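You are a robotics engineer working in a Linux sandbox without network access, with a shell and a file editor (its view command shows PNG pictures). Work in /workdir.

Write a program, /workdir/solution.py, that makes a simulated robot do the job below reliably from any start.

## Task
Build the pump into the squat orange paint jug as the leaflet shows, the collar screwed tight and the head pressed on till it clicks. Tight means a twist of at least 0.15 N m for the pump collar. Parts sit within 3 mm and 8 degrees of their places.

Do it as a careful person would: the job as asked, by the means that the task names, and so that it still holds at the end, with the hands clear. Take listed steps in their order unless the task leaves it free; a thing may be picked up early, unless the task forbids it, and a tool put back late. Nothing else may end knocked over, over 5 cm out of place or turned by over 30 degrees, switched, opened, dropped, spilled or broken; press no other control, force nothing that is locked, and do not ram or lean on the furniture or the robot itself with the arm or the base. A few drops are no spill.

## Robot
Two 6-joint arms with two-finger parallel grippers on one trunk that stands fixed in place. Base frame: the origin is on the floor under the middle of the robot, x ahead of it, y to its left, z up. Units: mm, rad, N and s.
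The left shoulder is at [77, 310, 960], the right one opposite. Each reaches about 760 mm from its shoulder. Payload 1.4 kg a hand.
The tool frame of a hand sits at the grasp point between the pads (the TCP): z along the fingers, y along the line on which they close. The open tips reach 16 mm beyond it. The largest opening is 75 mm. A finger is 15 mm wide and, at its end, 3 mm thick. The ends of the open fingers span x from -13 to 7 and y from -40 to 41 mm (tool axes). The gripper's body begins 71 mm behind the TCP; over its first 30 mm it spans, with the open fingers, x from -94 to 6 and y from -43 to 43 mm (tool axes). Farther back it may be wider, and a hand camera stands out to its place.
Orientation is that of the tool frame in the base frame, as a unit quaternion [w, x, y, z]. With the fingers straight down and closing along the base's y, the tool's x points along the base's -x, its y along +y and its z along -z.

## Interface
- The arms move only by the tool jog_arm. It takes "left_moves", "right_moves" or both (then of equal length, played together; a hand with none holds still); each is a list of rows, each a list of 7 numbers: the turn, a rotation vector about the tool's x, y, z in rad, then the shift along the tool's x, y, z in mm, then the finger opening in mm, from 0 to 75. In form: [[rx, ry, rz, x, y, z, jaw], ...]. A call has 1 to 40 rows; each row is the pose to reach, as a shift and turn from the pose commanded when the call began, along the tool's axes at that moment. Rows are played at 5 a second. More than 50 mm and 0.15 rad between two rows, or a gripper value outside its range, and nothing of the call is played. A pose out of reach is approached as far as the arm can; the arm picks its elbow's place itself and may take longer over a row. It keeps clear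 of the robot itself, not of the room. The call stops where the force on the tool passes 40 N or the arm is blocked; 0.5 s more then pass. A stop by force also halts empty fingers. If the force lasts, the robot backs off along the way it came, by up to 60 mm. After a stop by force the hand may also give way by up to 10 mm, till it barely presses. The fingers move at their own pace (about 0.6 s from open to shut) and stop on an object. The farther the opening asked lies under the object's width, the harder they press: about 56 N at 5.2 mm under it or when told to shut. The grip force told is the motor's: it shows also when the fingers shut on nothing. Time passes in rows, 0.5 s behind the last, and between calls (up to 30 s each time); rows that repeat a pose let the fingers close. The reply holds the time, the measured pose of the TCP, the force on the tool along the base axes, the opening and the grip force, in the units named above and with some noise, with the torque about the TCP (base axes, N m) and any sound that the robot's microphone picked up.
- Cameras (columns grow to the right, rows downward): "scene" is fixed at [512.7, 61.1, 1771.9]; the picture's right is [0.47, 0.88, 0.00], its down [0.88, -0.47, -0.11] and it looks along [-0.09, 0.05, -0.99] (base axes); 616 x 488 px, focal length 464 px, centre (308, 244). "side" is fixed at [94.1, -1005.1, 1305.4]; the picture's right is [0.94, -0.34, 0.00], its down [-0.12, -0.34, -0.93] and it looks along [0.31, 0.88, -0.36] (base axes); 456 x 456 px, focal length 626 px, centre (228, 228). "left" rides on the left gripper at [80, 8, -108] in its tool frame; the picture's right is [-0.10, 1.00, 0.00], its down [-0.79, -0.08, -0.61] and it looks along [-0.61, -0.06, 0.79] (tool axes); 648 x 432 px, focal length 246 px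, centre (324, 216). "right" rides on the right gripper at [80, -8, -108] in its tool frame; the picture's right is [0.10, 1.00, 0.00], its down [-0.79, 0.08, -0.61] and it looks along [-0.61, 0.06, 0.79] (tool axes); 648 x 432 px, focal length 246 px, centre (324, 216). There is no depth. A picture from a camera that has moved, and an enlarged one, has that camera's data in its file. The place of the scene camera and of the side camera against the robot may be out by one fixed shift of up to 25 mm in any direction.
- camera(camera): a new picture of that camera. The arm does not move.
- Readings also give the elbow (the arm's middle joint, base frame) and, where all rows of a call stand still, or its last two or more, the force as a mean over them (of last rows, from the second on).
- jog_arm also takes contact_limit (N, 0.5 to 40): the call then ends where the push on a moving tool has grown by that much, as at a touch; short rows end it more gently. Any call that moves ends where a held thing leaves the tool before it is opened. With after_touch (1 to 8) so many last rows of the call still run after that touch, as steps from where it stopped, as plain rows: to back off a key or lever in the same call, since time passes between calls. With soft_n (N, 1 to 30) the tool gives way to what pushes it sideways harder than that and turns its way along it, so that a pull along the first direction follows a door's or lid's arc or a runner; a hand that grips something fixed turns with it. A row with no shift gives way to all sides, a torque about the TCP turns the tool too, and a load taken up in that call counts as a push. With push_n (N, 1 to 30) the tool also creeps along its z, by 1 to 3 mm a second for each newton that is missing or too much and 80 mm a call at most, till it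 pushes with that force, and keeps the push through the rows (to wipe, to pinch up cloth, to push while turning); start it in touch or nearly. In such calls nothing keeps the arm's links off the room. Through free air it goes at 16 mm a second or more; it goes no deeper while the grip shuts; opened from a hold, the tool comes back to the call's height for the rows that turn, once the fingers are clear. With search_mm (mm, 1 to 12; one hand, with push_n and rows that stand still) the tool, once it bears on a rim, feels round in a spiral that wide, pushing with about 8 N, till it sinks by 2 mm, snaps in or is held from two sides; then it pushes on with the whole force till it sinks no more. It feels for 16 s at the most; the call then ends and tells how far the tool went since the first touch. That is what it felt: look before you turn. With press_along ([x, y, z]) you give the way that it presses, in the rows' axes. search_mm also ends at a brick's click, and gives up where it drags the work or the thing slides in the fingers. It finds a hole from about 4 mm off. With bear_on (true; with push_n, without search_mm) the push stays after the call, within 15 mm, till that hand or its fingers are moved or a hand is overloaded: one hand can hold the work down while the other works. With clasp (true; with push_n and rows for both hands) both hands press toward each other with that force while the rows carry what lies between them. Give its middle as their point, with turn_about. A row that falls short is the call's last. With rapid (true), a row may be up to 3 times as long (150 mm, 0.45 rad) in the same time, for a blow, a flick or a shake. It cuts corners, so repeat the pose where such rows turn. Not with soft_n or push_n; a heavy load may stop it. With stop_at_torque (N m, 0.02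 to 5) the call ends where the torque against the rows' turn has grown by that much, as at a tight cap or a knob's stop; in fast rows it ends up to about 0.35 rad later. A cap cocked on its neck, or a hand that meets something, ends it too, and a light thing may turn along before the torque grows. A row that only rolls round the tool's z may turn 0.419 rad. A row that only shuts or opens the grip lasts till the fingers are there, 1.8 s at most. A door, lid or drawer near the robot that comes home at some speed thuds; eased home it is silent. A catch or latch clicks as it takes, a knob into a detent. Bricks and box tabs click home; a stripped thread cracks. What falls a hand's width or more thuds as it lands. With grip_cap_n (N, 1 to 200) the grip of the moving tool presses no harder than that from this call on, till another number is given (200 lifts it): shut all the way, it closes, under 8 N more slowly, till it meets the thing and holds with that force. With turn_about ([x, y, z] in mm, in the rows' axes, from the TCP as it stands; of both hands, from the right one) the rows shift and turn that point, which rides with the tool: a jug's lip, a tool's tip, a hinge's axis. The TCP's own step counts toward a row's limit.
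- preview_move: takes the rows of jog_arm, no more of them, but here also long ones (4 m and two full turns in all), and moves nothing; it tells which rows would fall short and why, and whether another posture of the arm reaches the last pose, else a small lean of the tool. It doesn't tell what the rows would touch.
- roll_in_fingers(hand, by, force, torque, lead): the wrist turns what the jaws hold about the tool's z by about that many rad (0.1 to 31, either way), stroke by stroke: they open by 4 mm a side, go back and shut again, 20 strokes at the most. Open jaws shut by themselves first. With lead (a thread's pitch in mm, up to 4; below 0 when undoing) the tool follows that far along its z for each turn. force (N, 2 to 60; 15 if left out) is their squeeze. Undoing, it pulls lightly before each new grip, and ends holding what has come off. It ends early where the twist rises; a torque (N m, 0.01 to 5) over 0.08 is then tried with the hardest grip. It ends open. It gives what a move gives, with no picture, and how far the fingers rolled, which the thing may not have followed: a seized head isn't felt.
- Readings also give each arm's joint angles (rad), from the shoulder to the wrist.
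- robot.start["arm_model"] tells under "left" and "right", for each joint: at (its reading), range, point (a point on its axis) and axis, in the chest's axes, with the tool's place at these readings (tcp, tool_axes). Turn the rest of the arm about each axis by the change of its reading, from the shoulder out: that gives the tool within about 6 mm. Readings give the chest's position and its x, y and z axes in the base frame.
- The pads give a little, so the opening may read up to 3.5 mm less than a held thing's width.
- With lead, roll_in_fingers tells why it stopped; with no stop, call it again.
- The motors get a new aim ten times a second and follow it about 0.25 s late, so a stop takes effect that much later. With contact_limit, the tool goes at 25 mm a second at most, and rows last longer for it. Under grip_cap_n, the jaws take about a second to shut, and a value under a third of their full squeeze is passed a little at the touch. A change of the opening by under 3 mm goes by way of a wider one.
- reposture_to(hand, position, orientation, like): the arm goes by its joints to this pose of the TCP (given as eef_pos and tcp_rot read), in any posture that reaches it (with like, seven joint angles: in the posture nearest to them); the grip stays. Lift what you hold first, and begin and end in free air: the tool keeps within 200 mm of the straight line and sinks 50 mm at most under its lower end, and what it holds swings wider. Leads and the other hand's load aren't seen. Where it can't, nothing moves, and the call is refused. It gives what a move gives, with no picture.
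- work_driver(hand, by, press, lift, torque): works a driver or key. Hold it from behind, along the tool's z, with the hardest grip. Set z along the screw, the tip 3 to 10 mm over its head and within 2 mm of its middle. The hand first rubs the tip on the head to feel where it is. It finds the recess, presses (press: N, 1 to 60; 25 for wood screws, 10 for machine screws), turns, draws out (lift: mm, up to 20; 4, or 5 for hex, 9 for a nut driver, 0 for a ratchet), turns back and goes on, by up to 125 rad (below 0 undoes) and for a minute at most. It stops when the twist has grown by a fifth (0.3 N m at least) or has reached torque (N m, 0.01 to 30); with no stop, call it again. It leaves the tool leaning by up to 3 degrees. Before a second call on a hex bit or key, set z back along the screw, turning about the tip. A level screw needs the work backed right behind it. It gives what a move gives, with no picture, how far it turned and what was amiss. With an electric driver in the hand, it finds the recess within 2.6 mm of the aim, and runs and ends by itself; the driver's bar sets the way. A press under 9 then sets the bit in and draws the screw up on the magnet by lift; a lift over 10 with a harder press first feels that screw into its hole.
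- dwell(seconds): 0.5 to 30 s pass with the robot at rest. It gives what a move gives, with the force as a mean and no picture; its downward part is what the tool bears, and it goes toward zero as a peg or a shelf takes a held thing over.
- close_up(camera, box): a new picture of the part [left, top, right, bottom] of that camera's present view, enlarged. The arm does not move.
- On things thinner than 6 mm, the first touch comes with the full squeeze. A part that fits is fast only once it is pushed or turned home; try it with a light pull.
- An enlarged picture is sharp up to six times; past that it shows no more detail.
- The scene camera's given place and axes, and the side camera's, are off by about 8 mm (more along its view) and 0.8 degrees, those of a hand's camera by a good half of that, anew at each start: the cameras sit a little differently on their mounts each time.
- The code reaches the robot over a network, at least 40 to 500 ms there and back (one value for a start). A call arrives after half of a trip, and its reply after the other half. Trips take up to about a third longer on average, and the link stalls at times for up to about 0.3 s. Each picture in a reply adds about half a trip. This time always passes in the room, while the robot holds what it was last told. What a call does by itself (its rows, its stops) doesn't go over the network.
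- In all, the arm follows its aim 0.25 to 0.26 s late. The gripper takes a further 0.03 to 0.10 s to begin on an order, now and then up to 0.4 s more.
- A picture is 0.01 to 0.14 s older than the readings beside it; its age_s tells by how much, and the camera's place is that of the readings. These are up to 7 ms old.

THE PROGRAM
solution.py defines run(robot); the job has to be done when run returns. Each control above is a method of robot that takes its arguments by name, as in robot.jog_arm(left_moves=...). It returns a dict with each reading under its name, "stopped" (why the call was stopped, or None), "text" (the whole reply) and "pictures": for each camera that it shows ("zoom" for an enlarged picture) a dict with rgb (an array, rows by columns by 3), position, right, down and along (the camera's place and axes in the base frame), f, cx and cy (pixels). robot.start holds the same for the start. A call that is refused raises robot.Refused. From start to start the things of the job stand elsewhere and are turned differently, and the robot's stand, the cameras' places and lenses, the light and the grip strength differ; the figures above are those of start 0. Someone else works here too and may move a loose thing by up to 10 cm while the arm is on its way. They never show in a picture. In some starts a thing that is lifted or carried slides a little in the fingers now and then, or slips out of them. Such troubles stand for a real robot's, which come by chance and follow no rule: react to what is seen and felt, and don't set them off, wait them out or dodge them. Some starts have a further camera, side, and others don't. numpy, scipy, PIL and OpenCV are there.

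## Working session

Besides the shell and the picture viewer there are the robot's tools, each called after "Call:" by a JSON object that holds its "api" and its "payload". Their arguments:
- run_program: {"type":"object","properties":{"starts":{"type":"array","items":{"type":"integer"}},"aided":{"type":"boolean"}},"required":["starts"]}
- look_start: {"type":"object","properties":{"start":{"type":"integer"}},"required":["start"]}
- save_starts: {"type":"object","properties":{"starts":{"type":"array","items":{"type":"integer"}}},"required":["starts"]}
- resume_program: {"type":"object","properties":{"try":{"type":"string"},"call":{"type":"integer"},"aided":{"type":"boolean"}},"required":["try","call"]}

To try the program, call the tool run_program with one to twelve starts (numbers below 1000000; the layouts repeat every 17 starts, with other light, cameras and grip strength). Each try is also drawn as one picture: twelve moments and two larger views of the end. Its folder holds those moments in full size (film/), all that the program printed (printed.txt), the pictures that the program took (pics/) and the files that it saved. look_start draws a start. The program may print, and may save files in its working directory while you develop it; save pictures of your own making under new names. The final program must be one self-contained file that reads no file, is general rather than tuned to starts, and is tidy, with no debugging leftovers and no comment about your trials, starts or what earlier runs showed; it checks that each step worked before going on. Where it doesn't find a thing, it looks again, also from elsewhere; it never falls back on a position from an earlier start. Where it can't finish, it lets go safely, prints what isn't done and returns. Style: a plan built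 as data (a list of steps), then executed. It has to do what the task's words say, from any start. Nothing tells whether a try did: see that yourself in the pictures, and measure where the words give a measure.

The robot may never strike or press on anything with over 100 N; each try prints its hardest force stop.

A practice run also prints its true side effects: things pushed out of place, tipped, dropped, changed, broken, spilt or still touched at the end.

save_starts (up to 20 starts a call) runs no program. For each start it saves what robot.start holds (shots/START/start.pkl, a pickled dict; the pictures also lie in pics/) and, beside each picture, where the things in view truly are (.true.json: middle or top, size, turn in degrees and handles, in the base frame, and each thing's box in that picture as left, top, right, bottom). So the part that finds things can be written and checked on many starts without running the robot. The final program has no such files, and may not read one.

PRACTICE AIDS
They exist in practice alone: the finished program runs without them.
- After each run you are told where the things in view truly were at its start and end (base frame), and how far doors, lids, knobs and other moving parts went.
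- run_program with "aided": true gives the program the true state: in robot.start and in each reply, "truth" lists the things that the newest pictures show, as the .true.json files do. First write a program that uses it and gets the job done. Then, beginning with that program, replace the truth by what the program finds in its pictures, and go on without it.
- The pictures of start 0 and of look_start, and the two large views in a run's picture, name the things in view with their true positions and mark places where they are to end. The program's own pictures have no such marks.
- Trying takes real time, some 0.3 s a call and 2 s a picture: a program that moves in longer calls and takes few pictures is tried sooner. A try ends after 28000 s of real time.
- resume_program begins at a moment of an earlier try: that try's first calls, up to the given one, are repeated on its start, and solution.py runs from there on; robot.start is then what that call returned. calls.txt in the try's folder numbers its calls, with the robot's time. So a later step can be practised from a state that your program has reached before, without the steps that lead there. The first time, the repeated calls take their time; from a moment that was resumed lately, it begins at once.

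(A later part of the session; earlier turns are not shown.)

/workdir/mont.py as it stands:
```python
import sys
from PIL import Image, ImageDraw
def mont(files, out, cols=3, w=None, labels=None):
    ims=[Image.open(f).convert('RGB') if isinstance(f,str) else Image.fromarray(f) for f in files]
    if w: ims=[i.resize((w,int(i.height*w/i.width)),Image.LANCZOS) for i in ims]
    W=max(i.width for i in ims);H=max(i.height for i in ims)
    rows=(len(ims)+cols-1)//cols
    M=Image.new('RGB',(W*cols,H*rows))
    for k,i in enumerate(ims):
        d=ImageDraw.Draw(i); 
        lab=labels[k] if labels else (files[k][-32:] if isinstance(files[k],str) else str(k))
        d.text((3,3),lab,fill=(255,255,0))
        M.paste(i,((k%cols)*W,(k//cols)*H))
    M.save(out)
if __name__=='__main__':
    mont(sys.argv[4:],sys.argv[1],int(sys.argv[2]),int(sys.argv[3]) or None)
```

```bash
cd /workdir; d=$(ls -d runs/* | tail -1); cut -c1-200 $d/printed.txt; python3 mont.py v/a.png 3 0 $d/{l1,l2,l3,l3z,l4,l5,l5z,r1,r2,s2,d2}.png
```

```text
/workdir/runs/004_start0 True 2
a 1.6s t 3.0 p [412.2 190.5 998.7] err [-17.8  40.5  -1.3] rot [-0.8  -2.41  0.  ] F [-1.8, 0.7, -1.6] [-0.09, -0.17, -0.01] None []
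t: 3.0
left_eef_pos: [412.2, 190.5, 998.7]
left_tcp_rot: [0.021, 0.0, 1.0, -0.007]
left_contact_force: [-1.8, 0.7, -1.6]
left_torque: [-0.09, -0.17, -0.01]
left_gripper_width: 75.1
left_grip_force: 0.1
left_joint angles: [0.269, 0.531, 0.0, 1.072, 1.496, 1.569, 0.269]
left_elbow: [208.2, 258.4, 1188.6]
left hand out of reach, approached as far as the arm can: row 11 (row 11: joint 4 at its end (1 is at the shoulder); short by 20.0 mm and 0.0 rad)
right_eef_pos: [306.2, -134.9, 1002.6]
right_tcp_rot: [0.004, -0.002, 1.0, -0.001]
right_contact_force: [-0.8, 1.0, 1.2]
right_torque: [-0.03, -0.01, 0.01]
right_gripper_width: 74.9
right_grip_force: 0.0
right_joint angles: [0.52, 0.237, 0.0, 1.468, 1.433, 1.576, 0.517]
right_elbow: [129.6, -261.4, 1219.0]
left joints allow a turn about the tool's z of: [2.443, -1.745]
chest position: [0.2, 0.1, 960.0]
chest axes: [[1.0, -0.0001, 0.0], [0.0001, 1.0, 0.0], [0.0, 0.0, 1.0]]
l1 1.8s ['stopped', 'text', 'taken', 'truth', 'pictures']
b 1.0s t 5.5 p [471.3 213.5 966.5] err [-28.7  32.5   6.5] rot [-0.92 -4.36  0.  ] F [-5.5, 0.5, -2.1] [-0.08, -0.23, 0.04] None []
l2 1.8s ['stopped', 'text', 'taken', 'truth', 'pictures']
c 0.9s t 7.7 p [458.5 216.  918.2] err [-41.5  35.   -1.8] rot [0.   0.23 0.11] F [6.8, -1.9, 1.2] [-0.02, 0.03, 0.03] None []
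l3 1.6s ['stopped', 'text', 'taken', 'truth', 'pictures']
l3z 1.7s ['stopped', 'text', '3.00 times; it has an f, cx and cy of its own', 'truth', 'pictures']
c 1.2s t 11.5 p [458.3 216.1 918.6] err [-41.7  35.1  -1.4] rot [0.   0.23 0.11] F [4.2, -1.0, 0.5] [-0.01, 0.01, -0.02] None []
l4 1.8s ['stopped', 'text', 'taken', 'truth', 'pictures']
c 1.2s t 14.3 p [457.9 216.1 919.9] err [-42.1  35.1  -0.1] rot [0.   0.   0.11] F [2.8, -0.3, -0.4] [0.01, 0.04, 0.0] None []
l5 1.6s ['stopped', 'text', 'taken', 'truth', 'pictures']
l5z 1.8s ['stopped', 'text', '3.00 times; it has an f, cx and cy of its own', 'truth', 'pictures']
up 1.2s t 17.8 p [458.4 216.4 944.2] err [-41.6  35.4   4.2] rot [-0.23 -0.69  0.11] F [-4.5, 1.2, -1.6] [0.0, -0.02, 0.0] None []
ax0 +1 1.4s t 18.9 p [459.6 215.7 947.3] err [-41.4  34.7   7.3] rot [-0.34 -1.15  0.  ] F [0.7, 0.3, -0.1] [-0.01, 0.0, 0.0] None []
ax0 +1 1.0s t 20.0 p [460.  216.5 947.4] err [-42.   35.5   7.4] rot [-0.34 -1.15  0.11] F [-3.7, 1.5, -1.8] [-0.02, -0.01, -0.01] None []
ax0 +1 0.7s t 21.1 p [461.  215.4 948. ] err [-42.   34.4   8. ] rot [-0.34 -1.15  0.  ] F [-7.7, 1.3, -1.8] [-0.01, -0.05, -0.01] None []
ax0 +1 0.8s t 22.3 p [462.7 216.  946.8] err [-41.3  35.    6.8] rot [-0.34 -1.15  0.11] F [-3.2, 1.5, -1.1] [-0.02, -0.02, -0.02] None []
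ax0 +1 0.7s t 23.4 p [463.2 215.9 947.8] err [-41.8  34.9   7.8] rot [-0.34 -1.15  0.11] F [-4.4, 0.8, -0.2] [-0.03, 0.03, 0.02] None []
ax0 +1 1.2s t 24.6 p [464.7 215.8 947.8] err [-41.3  34.8   7.8] rot [-0.34 -1.15  0.11] F [-2.1, 0.7, -1.1] [-0.02, -0.05, 0.06] None []
ax0 -1 0.8s t 25.8 p [464.5 216.  946.9] err [-40.5  35.    6.9] rot [-0.34 -1.15  0.11] F [1.5, -1.0, 0.4] [0.0, -0.02, 0.03] None []
ax0 -1 0.7s t 26.9 p [463.  216.3 945.2] err [-41.   35.3   5.2] rot [-0.23 -0.69  0.11] F [2.5, -0.5, 1.6] [-0.02, -0.01, 0.02] None []
ax0 -1 1.1s t 28.1 p [461.8 215.9 942.2] err [-41.2  34.9   2.2] rot [-0.11 -0.23  0.11] F [7.2, -0.9, 2.5] [0.0, 0.07, 0.02] None []
ax0 -1 0.8s t 29.3 p [461.5 216.2 941.7] err [-40.5  35.2   1.7] rot [-0.11 -0.11  0.11] F [2.5, -0.9, 0.8] [-0.03, 0.01, 0.02] None []
ax0 -1 1.3s t 30.4 p [460.4 216.1 940.7] err [-40.6  35.1   0.7] rot [0.   0.   0.11] F [6.2, -1.3, 2.5] [-0.01, 0.02, 0.03] None []
ax0 -1 0.8s t 31.6 p [459.2 216.8 939.6] err [-40.8  35.8  -0.4] rot [0.   0.11 0.11] F [4.3, -0.2, 2.1] [0.04, 0.05, 0.0] None []
ax0 -1 0.8s t 32.7 p [457.5 216.8 939.8] err [-41.5  35.8  -0.2] rot [0.   0.11 0.11] F [4.1, -0.5, 1.5] [0.01, 0.01, 0.0] None []
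ax0 -1 0.7s t 33.8 p [457.4 216.8 939.7] err [-40.6  35.8  -0.3] rot [0.   0.23 0.11] F [4.3, -1.0, 0.9] [-0.02, 0.05, 0.01] None []
ax0 +1 0.9s t 34.9 p [457.4 216.8 939.8] err [-41.6  35.8  -0.2] rot [0.   0.23 0.11] F [3.4, 0.1, 0.1] [0.04, -0.01, 0.0] None []
ax0 +1 1.3s t 36.0 p [457.1 216.8 939.7] err [-42.9  35.8  -0.3] rot [0.   0.23 0.11] F [1.8, -1.7, -0.8] [-0.01, 0.01, 0.03] None []
ax1 +1 0.8s t 37.1 p [457.2 217.3 939.7] err [-42.8  35.3  -0.3] rot [0.   0.23 0.11] F [0.5, -0.7, 0.0] [-0.03, 0.02, 0.02] None []
ax1 +1 0.9s t 38.3 p [457.6 217.6 939.8] err [-42.4  34.6  -0.2] rot [0.   0.23 0.11] F [1.0, -0.8, -0.9] [0.0, 0.0, 0.03] None []
ax1 +1 0.7s t 39.4 p [457.8 218.4 940.3] err [-42.2  34.4   0.3] rot [0.   0.11 0.11] F [0.4, -0.3, -0.7] [0.01, 0.01, 0.0] None []
ax1 +1 0.8s t 40.5 p [457.9 219.1 940.3] err [-42.1  34.1   0.3] rot [0.   0.11 0.23] F [3.5, -1.5, 0.5] [0.01, 0.0, 0.01] None []
ax1 +1 1.2s t 41.6 p [458.2 220.4 939.9] err [-41.8  34.4  -0.1] rot [0.   0.11 0.23] F [3.3, -1.7, 0.6] [0.03, 0.02, 0.03] None []
ax1 +1 0.8s t 42.7 p [458.4 221.7 940.2] err [-41.6  34.7   0.2] rot [0.   0.11 0.23] F [4.0, -0.4, 0.6] [0.01, 0.03, 0.01] None []
ax1 -1 0.8s t 43.9 p [458.4 221.6 940.4] err [-41.6  35.6   0.4] rot [0.   0.11 0.23] F [3.4, -1.4, 0.9] [0.03, -0.02, 0.05] None []
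ax1 -1 0.8s t 45.0 p [458.4 220.4 940.7] err [-41.6  35.4   0.7] rot [0.   0.   0.11] F [5.1, 0.0, 1.2] [0.0, 0.02, 0.0] None []
ax1 -1 0.8s t 46.1 p [458.6 220.3 940.4] err [-41.4  36.3   0.4] rot [0.   0.   0.11] F [1.9, -0.3, -1.0] [0.02, 0.03, -0.01] None []
ax1 -1 1.3s t 47.2 p [458.5 220.  940.5] err [-41.5  37.    0.5] rot [0. 0. 0.] F [2.0, -0.4, 0.5] [0.02, -0.02, -0.03] None []
ax1 -1 0.9s t 48.4 p [458.  219.4 940. ] err [-42.   37.4   0. ] rot [0.   0.11 0.  ] F [-0.1, 0.0, -1.0] [0.02, 0.02, -0.03] None []
ax1 -1 0.8s t 49.5 p [457.9 219.  940.4] err [-42.1  38.    0.4] rot [0.   0.11 0.  ] F [-1.2, 0.6, -1.0] [-0.03, -0.04, -0.05] None []
ax1 -1 0.9s t 50.6 p [458.1 218.9 940.4] err [-41.9  38.9   0.4] rot [0. 0. 0.] F [-2.3, 0.2, -0.4] [0.01, 0.01, -0.02] None []
ax1 -1 0.9s t 51.7 p [458.9 217.7 941.7] err [-41.1  38.7   1.7] rot [-0.11 -0.23  0.  ] F [-1.4, 0.4, -0.4] [0.01, -0.02, -0.05] None []
ax1 +1 1.4s t 52.8 p [459.1 217.7 941.9] err [-40.9  37.7   1.9] rot [-0.11 -0.23  0.  ] F [1.6, -0.1, -0.3] [0.0, 0.0, -0.04] None []
ax1 +1 0.9s t 54.0 p [459.4 218.6 941.9] err [-40.6  37.6   1.9] rot [-0.11 -0.23  0.11] F [2.8, -0.8, 1.0] [0.0, -0.02, 0.03] None []
ax2 +1 0.8s t 55.1 p [459.  217.9 942.7] err [-41.   36.9   1.7] rot [-0.11 -0.23  0.11] F [2.1, -0.4, -0.2] [-0.04, -0.02, -0.03] None []
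ax2 +1 0.7s t 56.2 p [458.8 218.  943.5] err [-41.2  37.    1.5] rot [-0.11 -0.23  0.11] F [-2.4, 0.7, -0.8] [-0.02, -0.05, -0.04] None []
ax2 +1 0.9s t 57.4 p [459.2 218.  944.7] err [-40.8  37.    1.7] rot [-0.11 -0.46  0.11] F [-2.7, 0.8, -1.5] [0.0, -0.04, 0.0] None []
ax2 +1 1.3s t 58.6 p [458.7 217.7 945. ] err [-41.3  36.7   1. ] rot [-0.11 -0.34  0.  ] F [0.0, 0.3, -0.7] [-0.01, -0.02, 0.0] None []
ax2 +1 0.7s t 59.7 p [458.9 217.9 946.8] err [-41.1  36.9   1.8] rot [-0.11 -0.46  0.  ] F [-1.4, 0.9, -0.7] [0.0, -0.02, -0.01] None []
ax2 +1 0.8s t 60.9 p [458.2 217.8 947.5] err [-41.8  36.8   1.5] rot [-0.11 -0.34  0.  ] F [-3.5, 1.4, -1.8] [-0.01, -0.03, 0.01] None []
ax2 -1 0.9s t 62.1 p [458.5 217.9 948. ] err [-41.5  36.9   3. ] rot [-0.11 -0.34  0.  ] F [-1.4, 1.0, -1.6] [0.01, -0.03, -0.03] None []
ax2 -1 0.8s t 63.2 p [458.7 217.9 948. ] err [-41.3  36.9   4. ] rot [-0.11 -0.46  0.  ] F [-0.8, -0.3, 0.9] [-0.01, -0.01, 0.03] None []
ax2 -1 1.4s t 64.4 p [459.  217.8 946. ] err [-41.   36.8   3. ] rot [-0.11 -0.34  0.  ] F [0.1, -0.3, -0.4] [-0.01, 0.01, 0.01] None []
ax2 -1 0.8s t 65.5 p [459.2 217.4 945.7] err [-40.8  36.4   3.7] rot [-0.11 -0.46  0.  ] F [1.6, 0.7, 1.0] [0.03, 0.03, -0.05] None []
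ax2 -1 0.9s t 66.6 p [459.4 217.4 944.5] err [-40.6  36.4   3.5] rot [-0.11 -0.46  0.  ] F [5.2, -0.1, 1.5] [0.02, 0.02, -0.02] None []
ax2 -1 0.8s t 67.8 p [459.3 217.7 943.1] err [-40.7  36.7   3.1] rot [-0.11 -0.34  0.  ] F [2.5, -0.3, 0.9] [0.0, 0.01, -0.02] None []
ax2 -1 0.9s t 68.9 p [459.  218.1 941.3] err [-41.   37.1   2.3] rot [-0.11 -0.23  0.11] F [-0.3, 0.7, -1.4] [-0.02, 0.05, 0.0] None []
ax2 -1 1.2s t 70.0 p [459.4 217.5 941.3] err [-40.6  36.5   3.3] rot [-0.11 -0.46  0.  ] F [2.4, -0.3, 1.1] [0.02, 0.05, -0.03] None []
ax2 +1 0.7s t 71.1 p [459.3 217.7 941.4] err [-40.7  36.7   2.4] rot [-0.11 -0.46  0.11] F [1.6, 0.1, 0.0] [-0.03, 0.01, 0.0] None []
ax2 +1 0.8s t 72.2 p [459.1 217.3 941.6] err [-40.9  36.3   1.6] rot [-0.11 -0.46  0.  ] F [0.4, -0.5, 0.1] [-0.01, 0.01, -0.01] None []
dwell t 75.1 p [459.1 217.6 941.6] err [-40.9  36.6   1.6] rot [-0.11 -0.46  0.  ] F [0.9, -0.3, 1.0] [0.01, -0.04, -0.04] None []
away 2.1s t 77.6 p [ 310.   336.7 1021.8] err [-40.   36.7   1.8] rot [ 0.23 -0.57  0.11] F [3.4, -0.1, 1.5] [0.02, 0.01, 0.04] None []
r 1.0s t 79.1 p [ 361.9 -121.3 1006.6] err [-190.1  -40.3  -13.4] rot [ 0.   -0.8   0.11] F [-3.8, -1.0, -2.4] [0.0, -0.05, -0.04] None []
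r1 1.6s ['stopped', 'text', 'taken', 'truth', 'pictures']
r 1.6s t 81.6 p [ 420.4 -122.8  918.3] err [-191.6  -41.8  -11.7] rot [-0.46 -0.11  0.11] F [-3.2, -1.5, -0.8] [-0.03, 0.01, -0.05] None []
r2 1.9s ['stopped', 'text', 'taken', 'truth', 'pictures']
s2 1.8s ['stopped', 'text', 'taken', 'truth', 'pictures']
d2 1.7s ['stopped', 'text', 'taken', 'truth', 'pictures']
```

View /workdir/v/a.png

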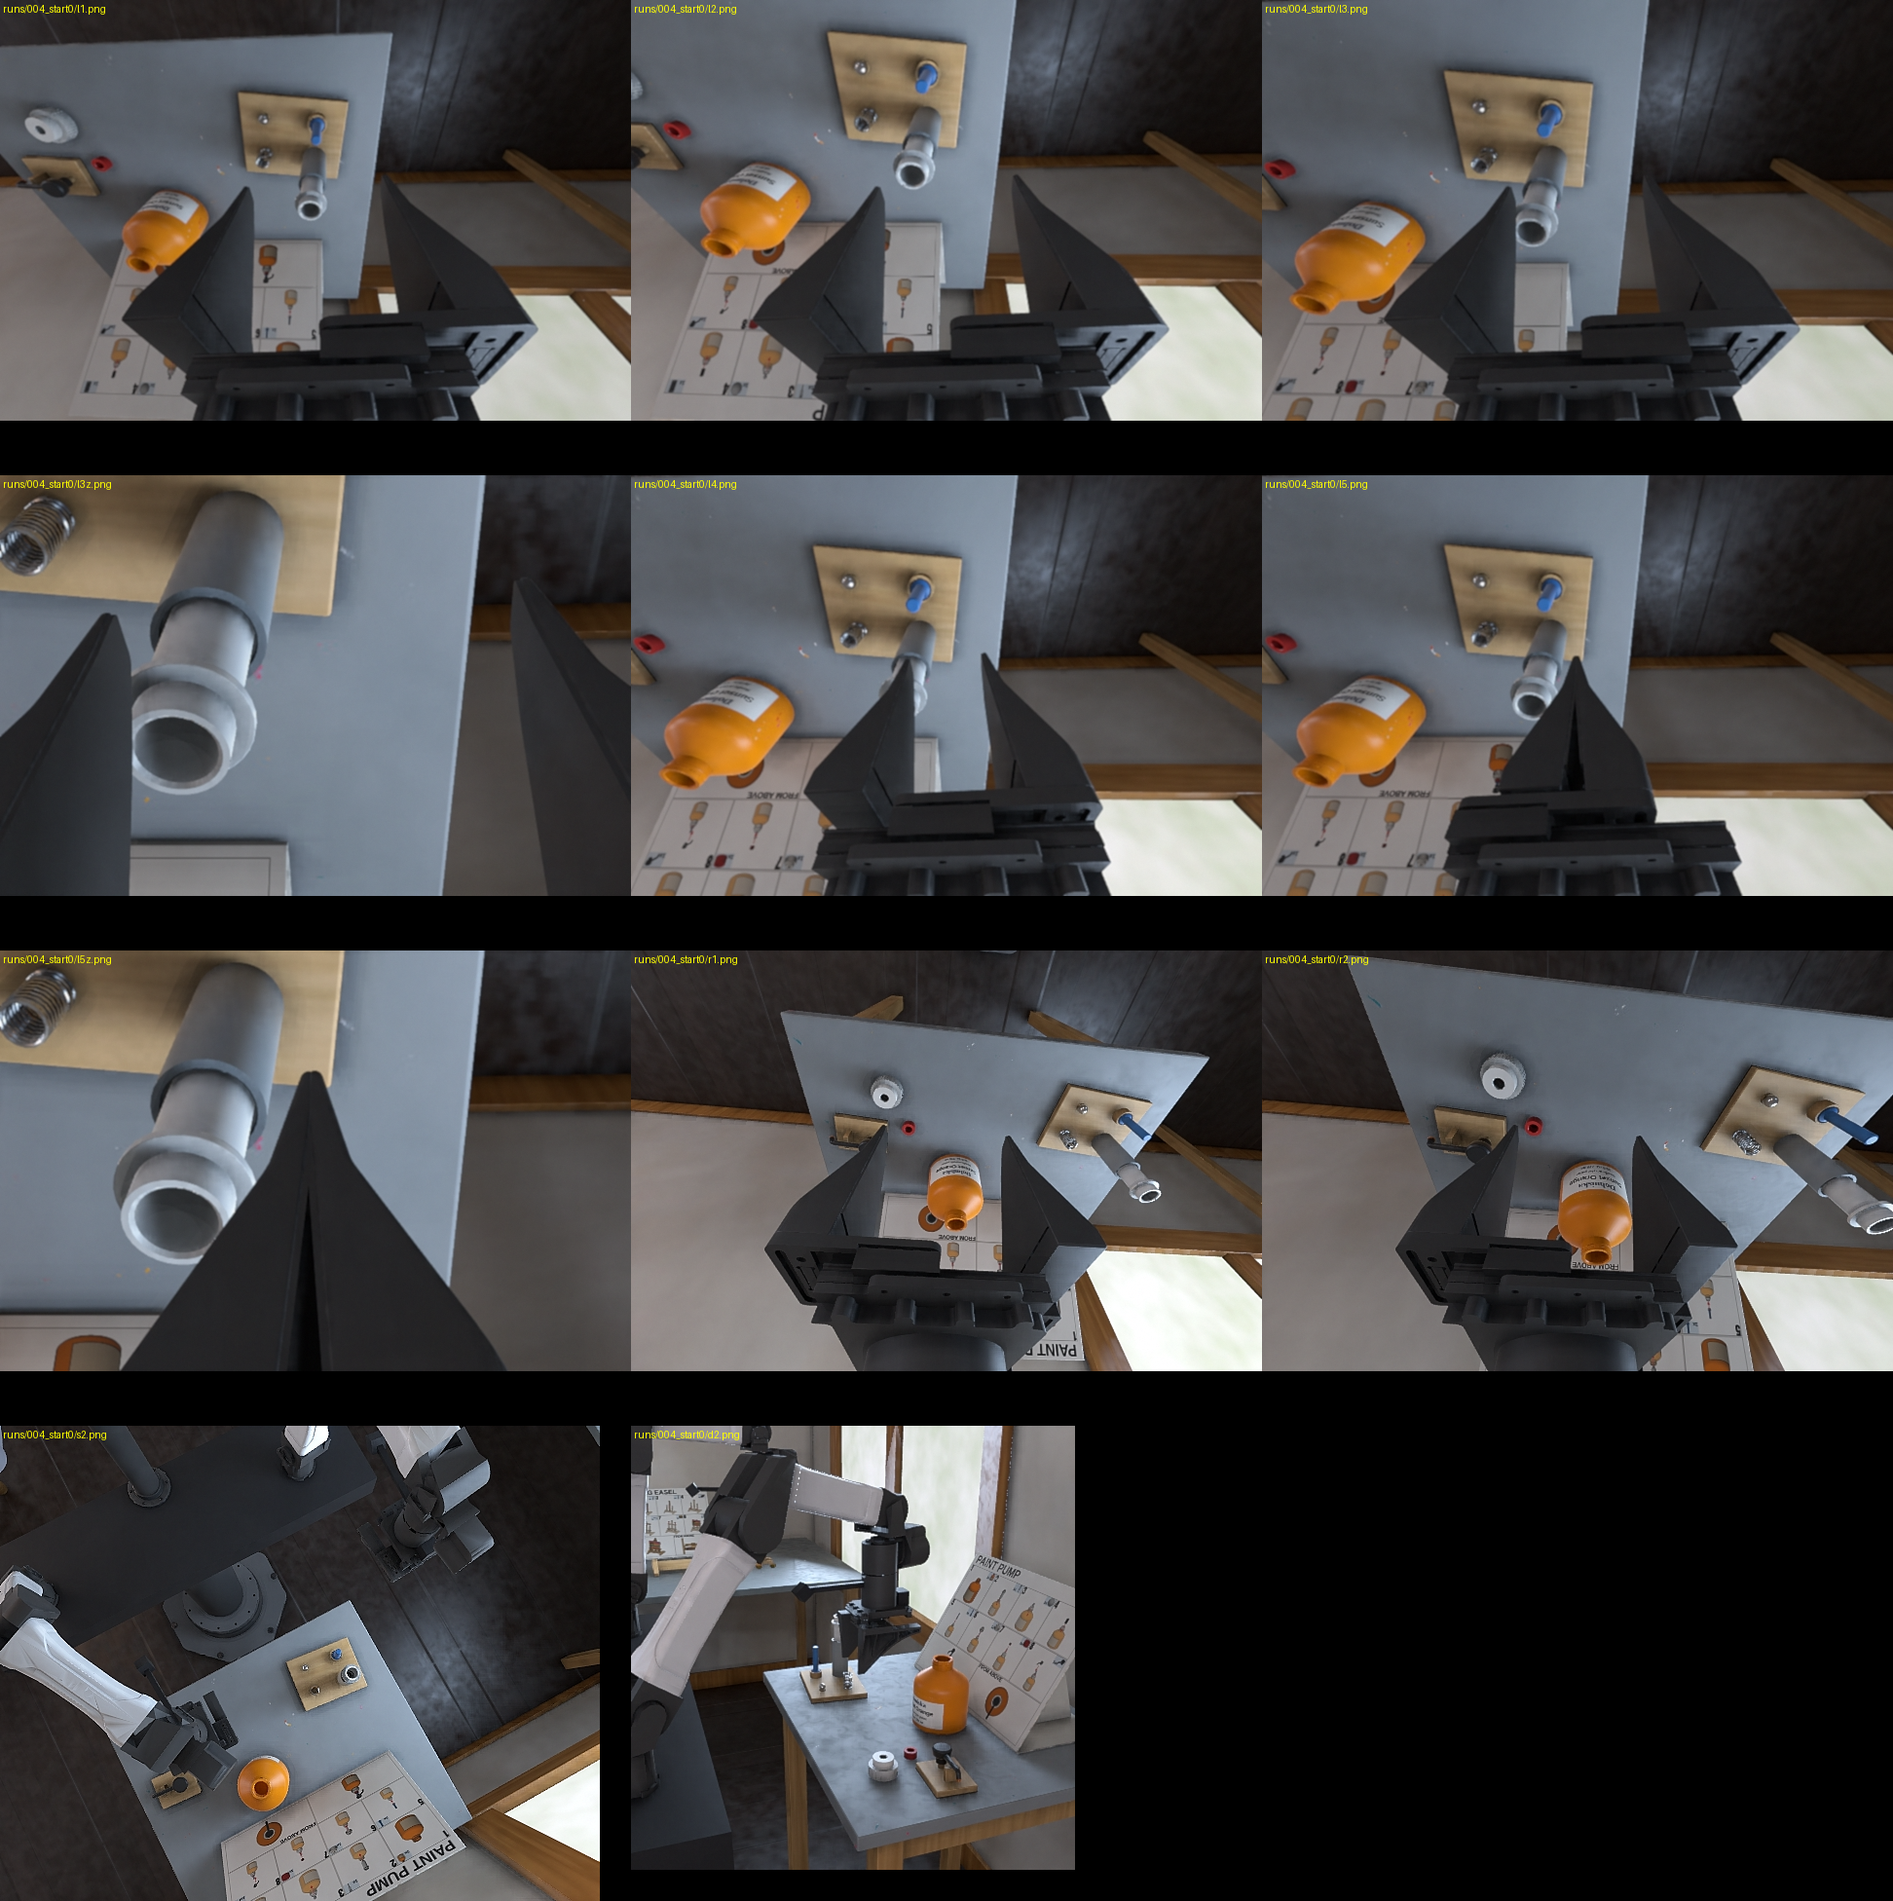

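```bash
cd /workdir
cat > kin.py <<'EOF'
import numpy as np, pickle
from scipy.spatial.transform import Rotation as Rot
from scipy.optimize import least_squares
S=pickle.load(open('/workdir/shots/0/start.pkl','rb'))
IDX=[0,1,3,4,5,6]
class Arm:
    def __init__(s,m):
        s.at=np.array(m['at'])[IDX]; s.rng=np.array(m['range'])[IDX]; s.pt=np.array(m['point'])[IDX]+[0,0,960]
        s.ax=np.array(m['axis'])[IDX]; s.ax/=np.linalg.norm(s.ax,axis=1)[:,None]
        s.tcp=np.array(m['tcp'])+[0,0,960]; s.R=np.array(m['tool_axes']).T
    def fk(s,q):
        R=np.eye(3);t=np.zeros(3)
        for i in range(6):
            Ri=Rot.from_rotvec(s.ax[i]*(q[i]-s.at[i])).as_matrix()
            t=t+R@(s.pt[i]-Ri@s.pt[i]);R=R@Ri
        return R@s.tcp+t,R@s.R
    def ik(s,p,R,q0=None,m=0.0):
        def f(q):
            a,b=s.fk(q); return np.r_[a-p,300*Rot.from_matrix(b@R.T).as_rotvec()]
        lo,hi=s.rng[:,0]+m,s.rng[:,1]-m
        r=least_squares(f,np.clip(s.at if q0 is None else q0,lo+1e-3,hi-1e-3),bounds=(lo,hi))
        return r.x,np.linalg.norm(r.fun)
L=Arm(S['arm_model']['left']);Rr=Arm(S['arm_model']['right'])
DOWN=np.diag([-1.,1,-1])
EOF
python3 - <<'EOF'
from kin import *
np.set_printoptions(precision=2,suppress=True,linewidth=150)
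print(L.fk([0.269, 0.531, 1.072, 1.496, 1.569, 0.269]))
# max radial reach from axis 1 for a given z and outward lean
for tilt in (0,10,20,30,45,60,75,90):
    out=[]
    for z in (760,800,850,880,900,930,960,1000,1030):
        R=Rot.from_rotvec([0,-np.radians(tilt),0]).as_matrix()@DOWN
        ok=[];q=None
        for r in range(150,780,10):
            q,e=Rr.ik(np.array([60+r,-300,z]),R,q)
            if e<1: ok.append(r)
        out.append(f"{z}:{ok[0]}-{ok[-1]}" if ok else f'{z}:none')
    print(tilt,' '.join(out))
import json,glob
for s in range(17):
    T={}
    for f in glob.glob(f'shots/{s}/pics/*.true.json'):
        for t in json.load(open(f))['things']: T[t['name'].split()[-1]]=np.array(t['centre'][:2])
    print(s,' '.join(f"{n} L{np.hypot(*(T[n]-[60,300])):.0f}/R{np.hypot(*(T[n]-[60,-300])):.0f}" for n in('jug','barrel','ball','spring','piston','collar','ring','head')))
EOF
```

```text
(array([411.89, 190.63, 997.84]), array([[-1.  ,  0.  ,  0.04],
       [-0.  ,  1.  , -0.01],
       [-0.04, -0.01, -1.  ]]))
0 760:150-490 800:150-480 850:150-470 880:150-460 900:150-450 930:150-430 960:150-400 1000:150-350 1030:170-280
10 760:150-530 800:150-520 850:150-510 880:150-500 900:150-500 930:150-480 960:150-470 1000:150-430 1030:150-390
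20 760:150-570 800:150-570 850:150-560 880:150-550 900:150-540 930:150-530 960:150-510 1000:150-490 1030:150-470
30 760:190-610 800:150-610 850:150-600 880:150-590 900:150-590 930:150-570 960:150-560 1000:150-540 1030:150-520
45 760:250-670 800:240-670 850:150-660 880:150-660 900:150-650 930:150-640 960:150-630 1000:150-610 1030:150-590
60 760:none 800:300-720 850:280-720 880:240-710 900:180-710 930:170-700 960:150-690 1000:150-680 1030:150-670
75 760:none 800:420-750 850:340-750 880:330-750 900:320-750 930:150-750 960:150-740 1000:150-730 1030:150-720
90 760:none 800:560-760 850:530-770 880:500-770 900:470-770 930:390-770 960:340-770 1000:330-770 1030:320-760
0 jug L671/R594 barrel L456/R652 ball L421/R558 spring L474/R593 piston L401/R621 collar L636/R393 ring L653/R465 head L736/R471
1 jug L639/R605 barrel L458/R607 ball L428/R515 spring L479/R548 piston L404/R578 collar L663/R477 ring L696/R434 head L733/R564
2 jug L649/R592 barrel L435/R653 ball L440/R569 spring L481/R618 piston L390/R606 collar L546/R460 ring L725/R385 head L701/R449
3 jug L631/R607 barrel L426/R648 ball L377/R556 spring L432/R580 piston L372/R626 collar L644/R444 ring L733/R419 head L732/R561
4 jug L646/R586 barrel L545/R683 ball L470/R598 spring L524/R610 piston L494/R673 collar L454/R413 ring L457/R321 head L557/R382
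5 jug L632/R537 barrel L488/R602 ball L472/R511 spring L519/R552 piston L437/R565 collar L617/R393 ring L702/R367 head L743/R513
6 jug L638/R598 barrel L441/R634 ball L414/R541 spring L464/R577 piston L387/R601 collar L541/R471 ring L589/R353 head L712/R529
7 jug L596/R564 barrel L494/R689 ball L489/R605 spring L533/R655 piston L446/R642 collar L664/R424 ring L703/R395 head L765/R510
8 jug L610/R527 barrel L547/R670 ball L489/R579 spring L544/R604 piston L492/R648 collar L598/R363 ring L656/R331 head L739/R462
9 jug L607/R554 barrel L493/R657 ball L439/R566 spring L494/R590 piston L439/R635 collar L576/R405 ring L721/R380 head L735/R526
10 jug L582/R536 barrel L505/R711 ball L478/R621 spring L528/R664 piston L452/R671 collar L538/R399 ring L709/R416 head L729/R499
11 jug L619/R545 barrel L487/R637 ball L495/R556 spring L534/R606 piston L443/R588 collar L537/R405 ring L598/R349 head L688/R467
12 jug L633/R553 barrel L441/R647 ball L424/R555 spring L471/R597 piston L389/R608 collar L604/R395 ring L745/R427 head L738/R518
13 jug L611/R582 barrel L448/R668 ball L453/R586 spring L493/R637 piston L404/R620 collar L540/R454 ring L660/R322 head L697/R473
14 jug L604/R537 barrel L467/R677 ball L437/R584 spring L487/R623 piston L413/R641 collar L616/R362 ring L645/R464 head L738/R465
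15 jug L619/R537 barrel L530/R705 ball L510/R616 spring L559/R662 piston L479/R662 collar L587/R396 ring L688/R375 head L720/R454
16 jug L614/R556 barrel L519/R679 ball L475/R587 spring L529/R620 piston L464/R649 collar L602/R362 ring L670/R513 head L755/R513
```

```bash
cd /workdir
cat > dv.py <<'EOF'
import numpy as np, pickle, time, os
from PIL import Image
from scipy.spatial.transform import Rotation as Rot
np.set_printoptions(precision=2,suppress=True,linewidth=160)
def qm(q): return Rot.from_quat([q[1],q[2],q[3],q[0]]).as_matrix()
DOWN=np.diag([-1.,1,-1])
def ori(yaw,lean): return Rot.from_euler('ZY',[yaw,-lean],degrees=True).as_matrix()@DOWN
class Dev:
    def __init__(s,robot):
        s.r=robot; s.last=robot.start; s.log=[]
        s.T={t['name'].split()[-1]:t for t in robot.start.get('truth',[])}
        s.cmd={h:[np.array(robot.start[h+'_eef_pos']),qm(robot.start[h+'_tcp_rot'])] for h in('left','right')}
        s.jaw={'left':75,'right':75}
    def pose(s,h): return np.array(s.last[h+'_eef_pos']),qm(s.last[h+'_tcp_rot'])
    def show(s,h,tag):
        r=s.last;p,R=s.pose(h)
        print(tag,'t',r['t'],'p',p,'err',p-s.cmd[h][0],'rot',np.degrees(Rot.from_matrix(R@s.cmd[h][1].T).as_rotvec()),'F',r[h+'_contact_force'],r[h+'_torque'],'w',r[h+'_gripper_width'],r['stopped'],[l for l in r['text'].split('\n') if 'reach' in l or 'sound' in l or 'hear' in l])
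    def path(s,h,poses,jaw=None,step=30,hold=0,tag='',**kw):
        if jaw is not None: s.jaw[h]=jaw
        p0,R0=s.cmd[h]; pa,Ra=p0,R0; rows=[]
        for p,R in poses:
            p=np.array(p,float); rv=Rot.from_matrix(Ra.T@R).as_rotvec()
            n=int(max(1,np.ceil(np.linalg.norm(p-pa)/step),np.ceil(np.linalg.norm(rv)/0.12)))
            for k in range(1,n+1):
                Rk=Ra@Rot.from_rotvec(rv*k/n).as_matrix(); pk=pa+(p-pa)*k/n
                rows.append([*Rot.from_matrix(R0.T@Rk).as_rotvec(),*(R0.T@(pk-p0)),s.jaw[h]])
            pa,Ra=p,R
        rows+=[rows[-1]]*hold
        s.last=r=s.r.jog_arm(**{h+'_moves':[[float(x) for x in w] for w in rows]},**kw)
        s.cmd[h]=[pa,Ra]
        if tag: s.show(h,tag)
        if r['stopped'] or 'out of reach' in r['text']: s.cmd[h]=list(s.pose(h))
        return r
    def go(s,h,p,R=None,**kw): return s.path(h,[(p,s.cmd[h][1] if R is None else R)],**kw)
    def pic(s,cam,name,box=None):
        r=s.r.camera(camera=cam) if box is None else s.r.close_up(camera=cam,box=[int(b) for b in box])
        p=r['pictures'][cam if box is None else 'zoom']
        Image.fromarray(p['rgb']).save(name+'.png'); s.log.append(dict(name=name,cam=cam,pic=p,read={k:v for k,v in s.last.items() if k!='pictures'},truth=r.get('truth')))
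        for t in r.get('truth') or []: s.T[t['name'].split()[-1]]=t
        pickle.dump(s.log,open('log.pkl','wb'))
        return p
    def zoom_at(s,cam,name,p,X,k=3):
        d=np.array(X)-p['position']; z=d@p['along']; H,W=p['rgb'].shape[:2]
        u=np.clip(p['cx']+p['f']*(d@p['right'])/z,W/2/k,W-W/2/k); v=np.clip(p['cy']+p['f']*(d@p['down'])/z,H/2/k,H-H/2/k)
        return s.pic(cam,name,[u-W/2/k,v-H/2/k,u+W/2/k,v+H/2/k])
EOF
cat > solution.py <<'EOF'
import sys; sys.path.insert(0,'/workdir')
from dv import *
def run(robot):
    D=Dev(robot); c=lambda n: np.array(D.T[n]['centre'])
    k=0
    def view(h,p,yaw,lean,zooms,via=None):
        nonlocal k
        R=ori(yaw,lean)
        D.path(h,([(via,R)] if via is not None else [])+[(p,R)],hold=2,tag=f'v{k}')
        P=D.pic(h,f'v{k:02d}')
        for j,(X,z) in enumerate(zooms): D.zoom_at(h,f'v{k:02d}z{j}',P,X,z)
        k+=1
    up=lambda z: np.array([0,0,z])
    view('left',[400,200,980],-15,20,[(c('board'),3)])
    view('left',c('barrel')+[10,0,120],-15,30,[(c('barrel')+up(45),4),(c('piston'),4)])
    view('left',c('barrel')+[0,0,115],-15,60,[(c('barrel')+up(45),4)])
    view('left',c('ball')+[-10,-10,70],0,10,[(c('ball'),4),(c('spring'),4)],via=[410,100,960])
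    view('left',c('piston')+[-45,0,70],-10,40,[(c('piston'),3),(c('spring'),4)],via=[390,150,900])
    view('left',c('jug')+[-90,70,120],-35,45,[(c('jug')+up(50),3)],via=[420,100,970])
    D.go('left',[300,300,1000],ori(0,10),tag='park')
    view('right',[420,-180,950],10,10,[(c('collar'),3)])
    view('right',c('collar')+[0,0,60],10,0,[(c('collar'),3),(c('ring'),4)])
    view('right',c('collar')+[-10,0,60],10,35,[(c('collar'),3),(c('ring'),4)])
    view('right',c('head')+[0,10,60],0,15,[(c('head'),3)],via=[450,-230,880])
    view('right',c('head')+[-30,10,60],0,45,[(c('head'),3)])
    view('right',c('jug')+[0,0,115],20,40,[(c('jug')+up(55),4)],via=[480,-200,950])
    view('right',c('jug')+[-50,-20,100],20,65,[(c('jug')+up(50),3)])
    D.pic('scene','s'); D.pic('side','d')
EOF
```

```text
(no output)
```

Call:
{"api": "run_program", "payload": {"starts": [0], "aided": true}}

```text
start 0: the program ran to its end; ended at 70 s after 47 calls; force stops 0; side effects: none; picture: runs/005_start0/film.png
truly, at the start (base frame, mm): squat paint jug middle [612.0, -81.0, 807.0], turned -88.0 degrees; pump barrel middle [500.0, 181.0, 820.0], turned -96.0 degrees; valve ball middle [437.0, 112.0, 761.0], turned 174.0 degrees; pump spring middle [492.0, 106.0, 769.0], turned 174.0 degrees; pump piston middle [445.0, 187.0, 787.0], turned 174.0 degrees; dose ring middle [508.0, -175.0, 746.0], turned -169.0 degrees; pump collar middle [442.0, -209.0, 756.0], turned -73.0 degrees; pump head middle [530.0, -267.0, 776.0], turned -4.0 degrees; peg block middle [531.0, -261.0, 758.0], turned -94.0 degrees; drying board middle [471.0, 149.0, 787.0], turned -96.0 degrees
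truly, at the end (base frame, mm): squat paint jug middle [612.0, -81.0, 807.0], turned -88.0 degrees; pump barrel middle [500.0, 181.0, 820.0], turned -96.0 degrees; valve ball middle [437.0, 112.0, 761.0], turned 174.0 degrees; pump spring middle [492.0, 106.0, 769.0], turned 174.0 degrees; pump piston middle [445.0, 187.0, 787.0], turned 174.0 degrees; dose ring middle [508.0, -175.0, 746.0], turned -169.0 degrees; pump collar middle [442.0, -209.0, 756.0], turned -73.0 degrees; pump head middle [530.0, -267.0, 776.0], turned -4.0 degrees; peg block middle [531.0, -261.0, 758.0], turned -94.0 degrees; pump leaflet middle [782.0, -20.0, 873.0], turned -90.0 degrees; drying board middle [471.0, 149.0, 787.0], turned -96.0 degrees
v0 t 3.2 p [396.8 200.5 979.2] err [-3.2  0.5 -0.8] rot [-0.2  0.4 -0.1] F [-1.5, 0.9, -0.9] [0.01, 0.03, -0.03] w 75.1 None []
v1 t 7.1 p [506.7 180.5 941.5] err [-3.3 -0.5  1.5] rot [0.21 0.3  0.18] F [-2.6, -0.2, 0.1] [0.03, 0.01, 0.02] w 75.1 None []
v2 t 12.2 p [499.9 180.9 930.9] err [-0.1 -0.1 -4.1] rot [0.38 0.72 0.04] F [2.9, -1.5, -0.1] [0.02, 0.05, 0.01] w 75.1 None []
v3 t 17.7 p [428.6  99.8 837.2] err [ 1.6 -2.2  6.2] rot [-0.13 -0.91  0.22] F [-0.3, 0.3, 2.3] [0.07, -0.01, 0.0] w 75.1 None []
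v4 t 23.1 p [401.1 185.8 860.2] err [ 1.1 -1.2  3.2] rot [-0.13 -0.39  0.2 ] F [0.5, 0.2, 0.5] [0.05, 0.01, 0.04] w 75.1 None []
v5 t 29.6 p [521.1 -10.1 931.2] err [-0.9  0.9  4.2] rot [-0.35 -0.59 -0.23] F [-3.4, 2.8, -0.5] [-0.01, -0.07, -0.01] w 75.1 None []
park t 35.2 p [302.  298.7 999.7] err [ 2.  -1.3 -0.3] rot [ 0.   -0.21  0.  ] F [-0.5, -0.4, -1.2] [-0.04, -0.02, 0.01] w 75.1 None []
v6 t 37.5 p [ 416.6 -180.2  951.7] err [-3.4 -0.2  1.7] rot [ 0.02  0.45 -0.09] F [-2.6, -0.5, -1.8] [-0.01, 0.07, -0.05] w 74.9 None []
v7 t 41.7 p [ 440.2 -207.3  818.4] err [-1.8  1.7  2.4] rot [-0.22 -0.13 -0.02] F [-3.6, -0.6, 1.8] [-0.04, 0.03, -0.02] w 74.9 None []
v8 t 47.0 p [ 430.5 -209.6  813. ] err [-1.5 -0.6 -3. ] rot [-0.08  0.67 -0.02] F [2.0, -0.2, -0.9] [0.02, 0.02, 0.03] w 74.9 None []
v9 t 52.7 p [ 529.7 -255.5  838.4] err [-0.3  1.5  2.4] rot [ 0.03 -0.4  -0.23] F [-4.7, -0.3, 0.3] [-0.01, -0.03, -0.05] w 74.9 None []
v10 t 56.8 p [ 499.3 -256.7  830.8] err [-0.7  0.3 -5.2] rot [ 0.28  0.95 -0.38] F [2.5, -0.6, -0.5] [0.05, 0.08, 0.05] w 74.9 None []
v11 t 62.4 p [611.9 -81.5 927.4] err [-0.1 -0.5  5.4] rot [ 0.17 -0.63  0.37] F [-4.1, -2.0, -1.3] [0.02, -0.01, 0.03] w 74.9 None []
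v12 t 66.4 p [ 562.3 -101.   900.2] err [ 0.3  0.  -6.8] rot [ 0.07  1.09 -0.02] F [3.5, -0.5, -1.1] [0.0, 0.04, -0.01] w 74.9 None []
```

```bash
cd /workdir; d=$(ls -d runs/* | tail -1); python3 mont.py v/a.png 4 480 $d/v0[0-5]*.png; python3 mont.py v/b.png 4 480 $d/v0[6-9]*.png $d/v1*.png
```

```text
(no output)
```

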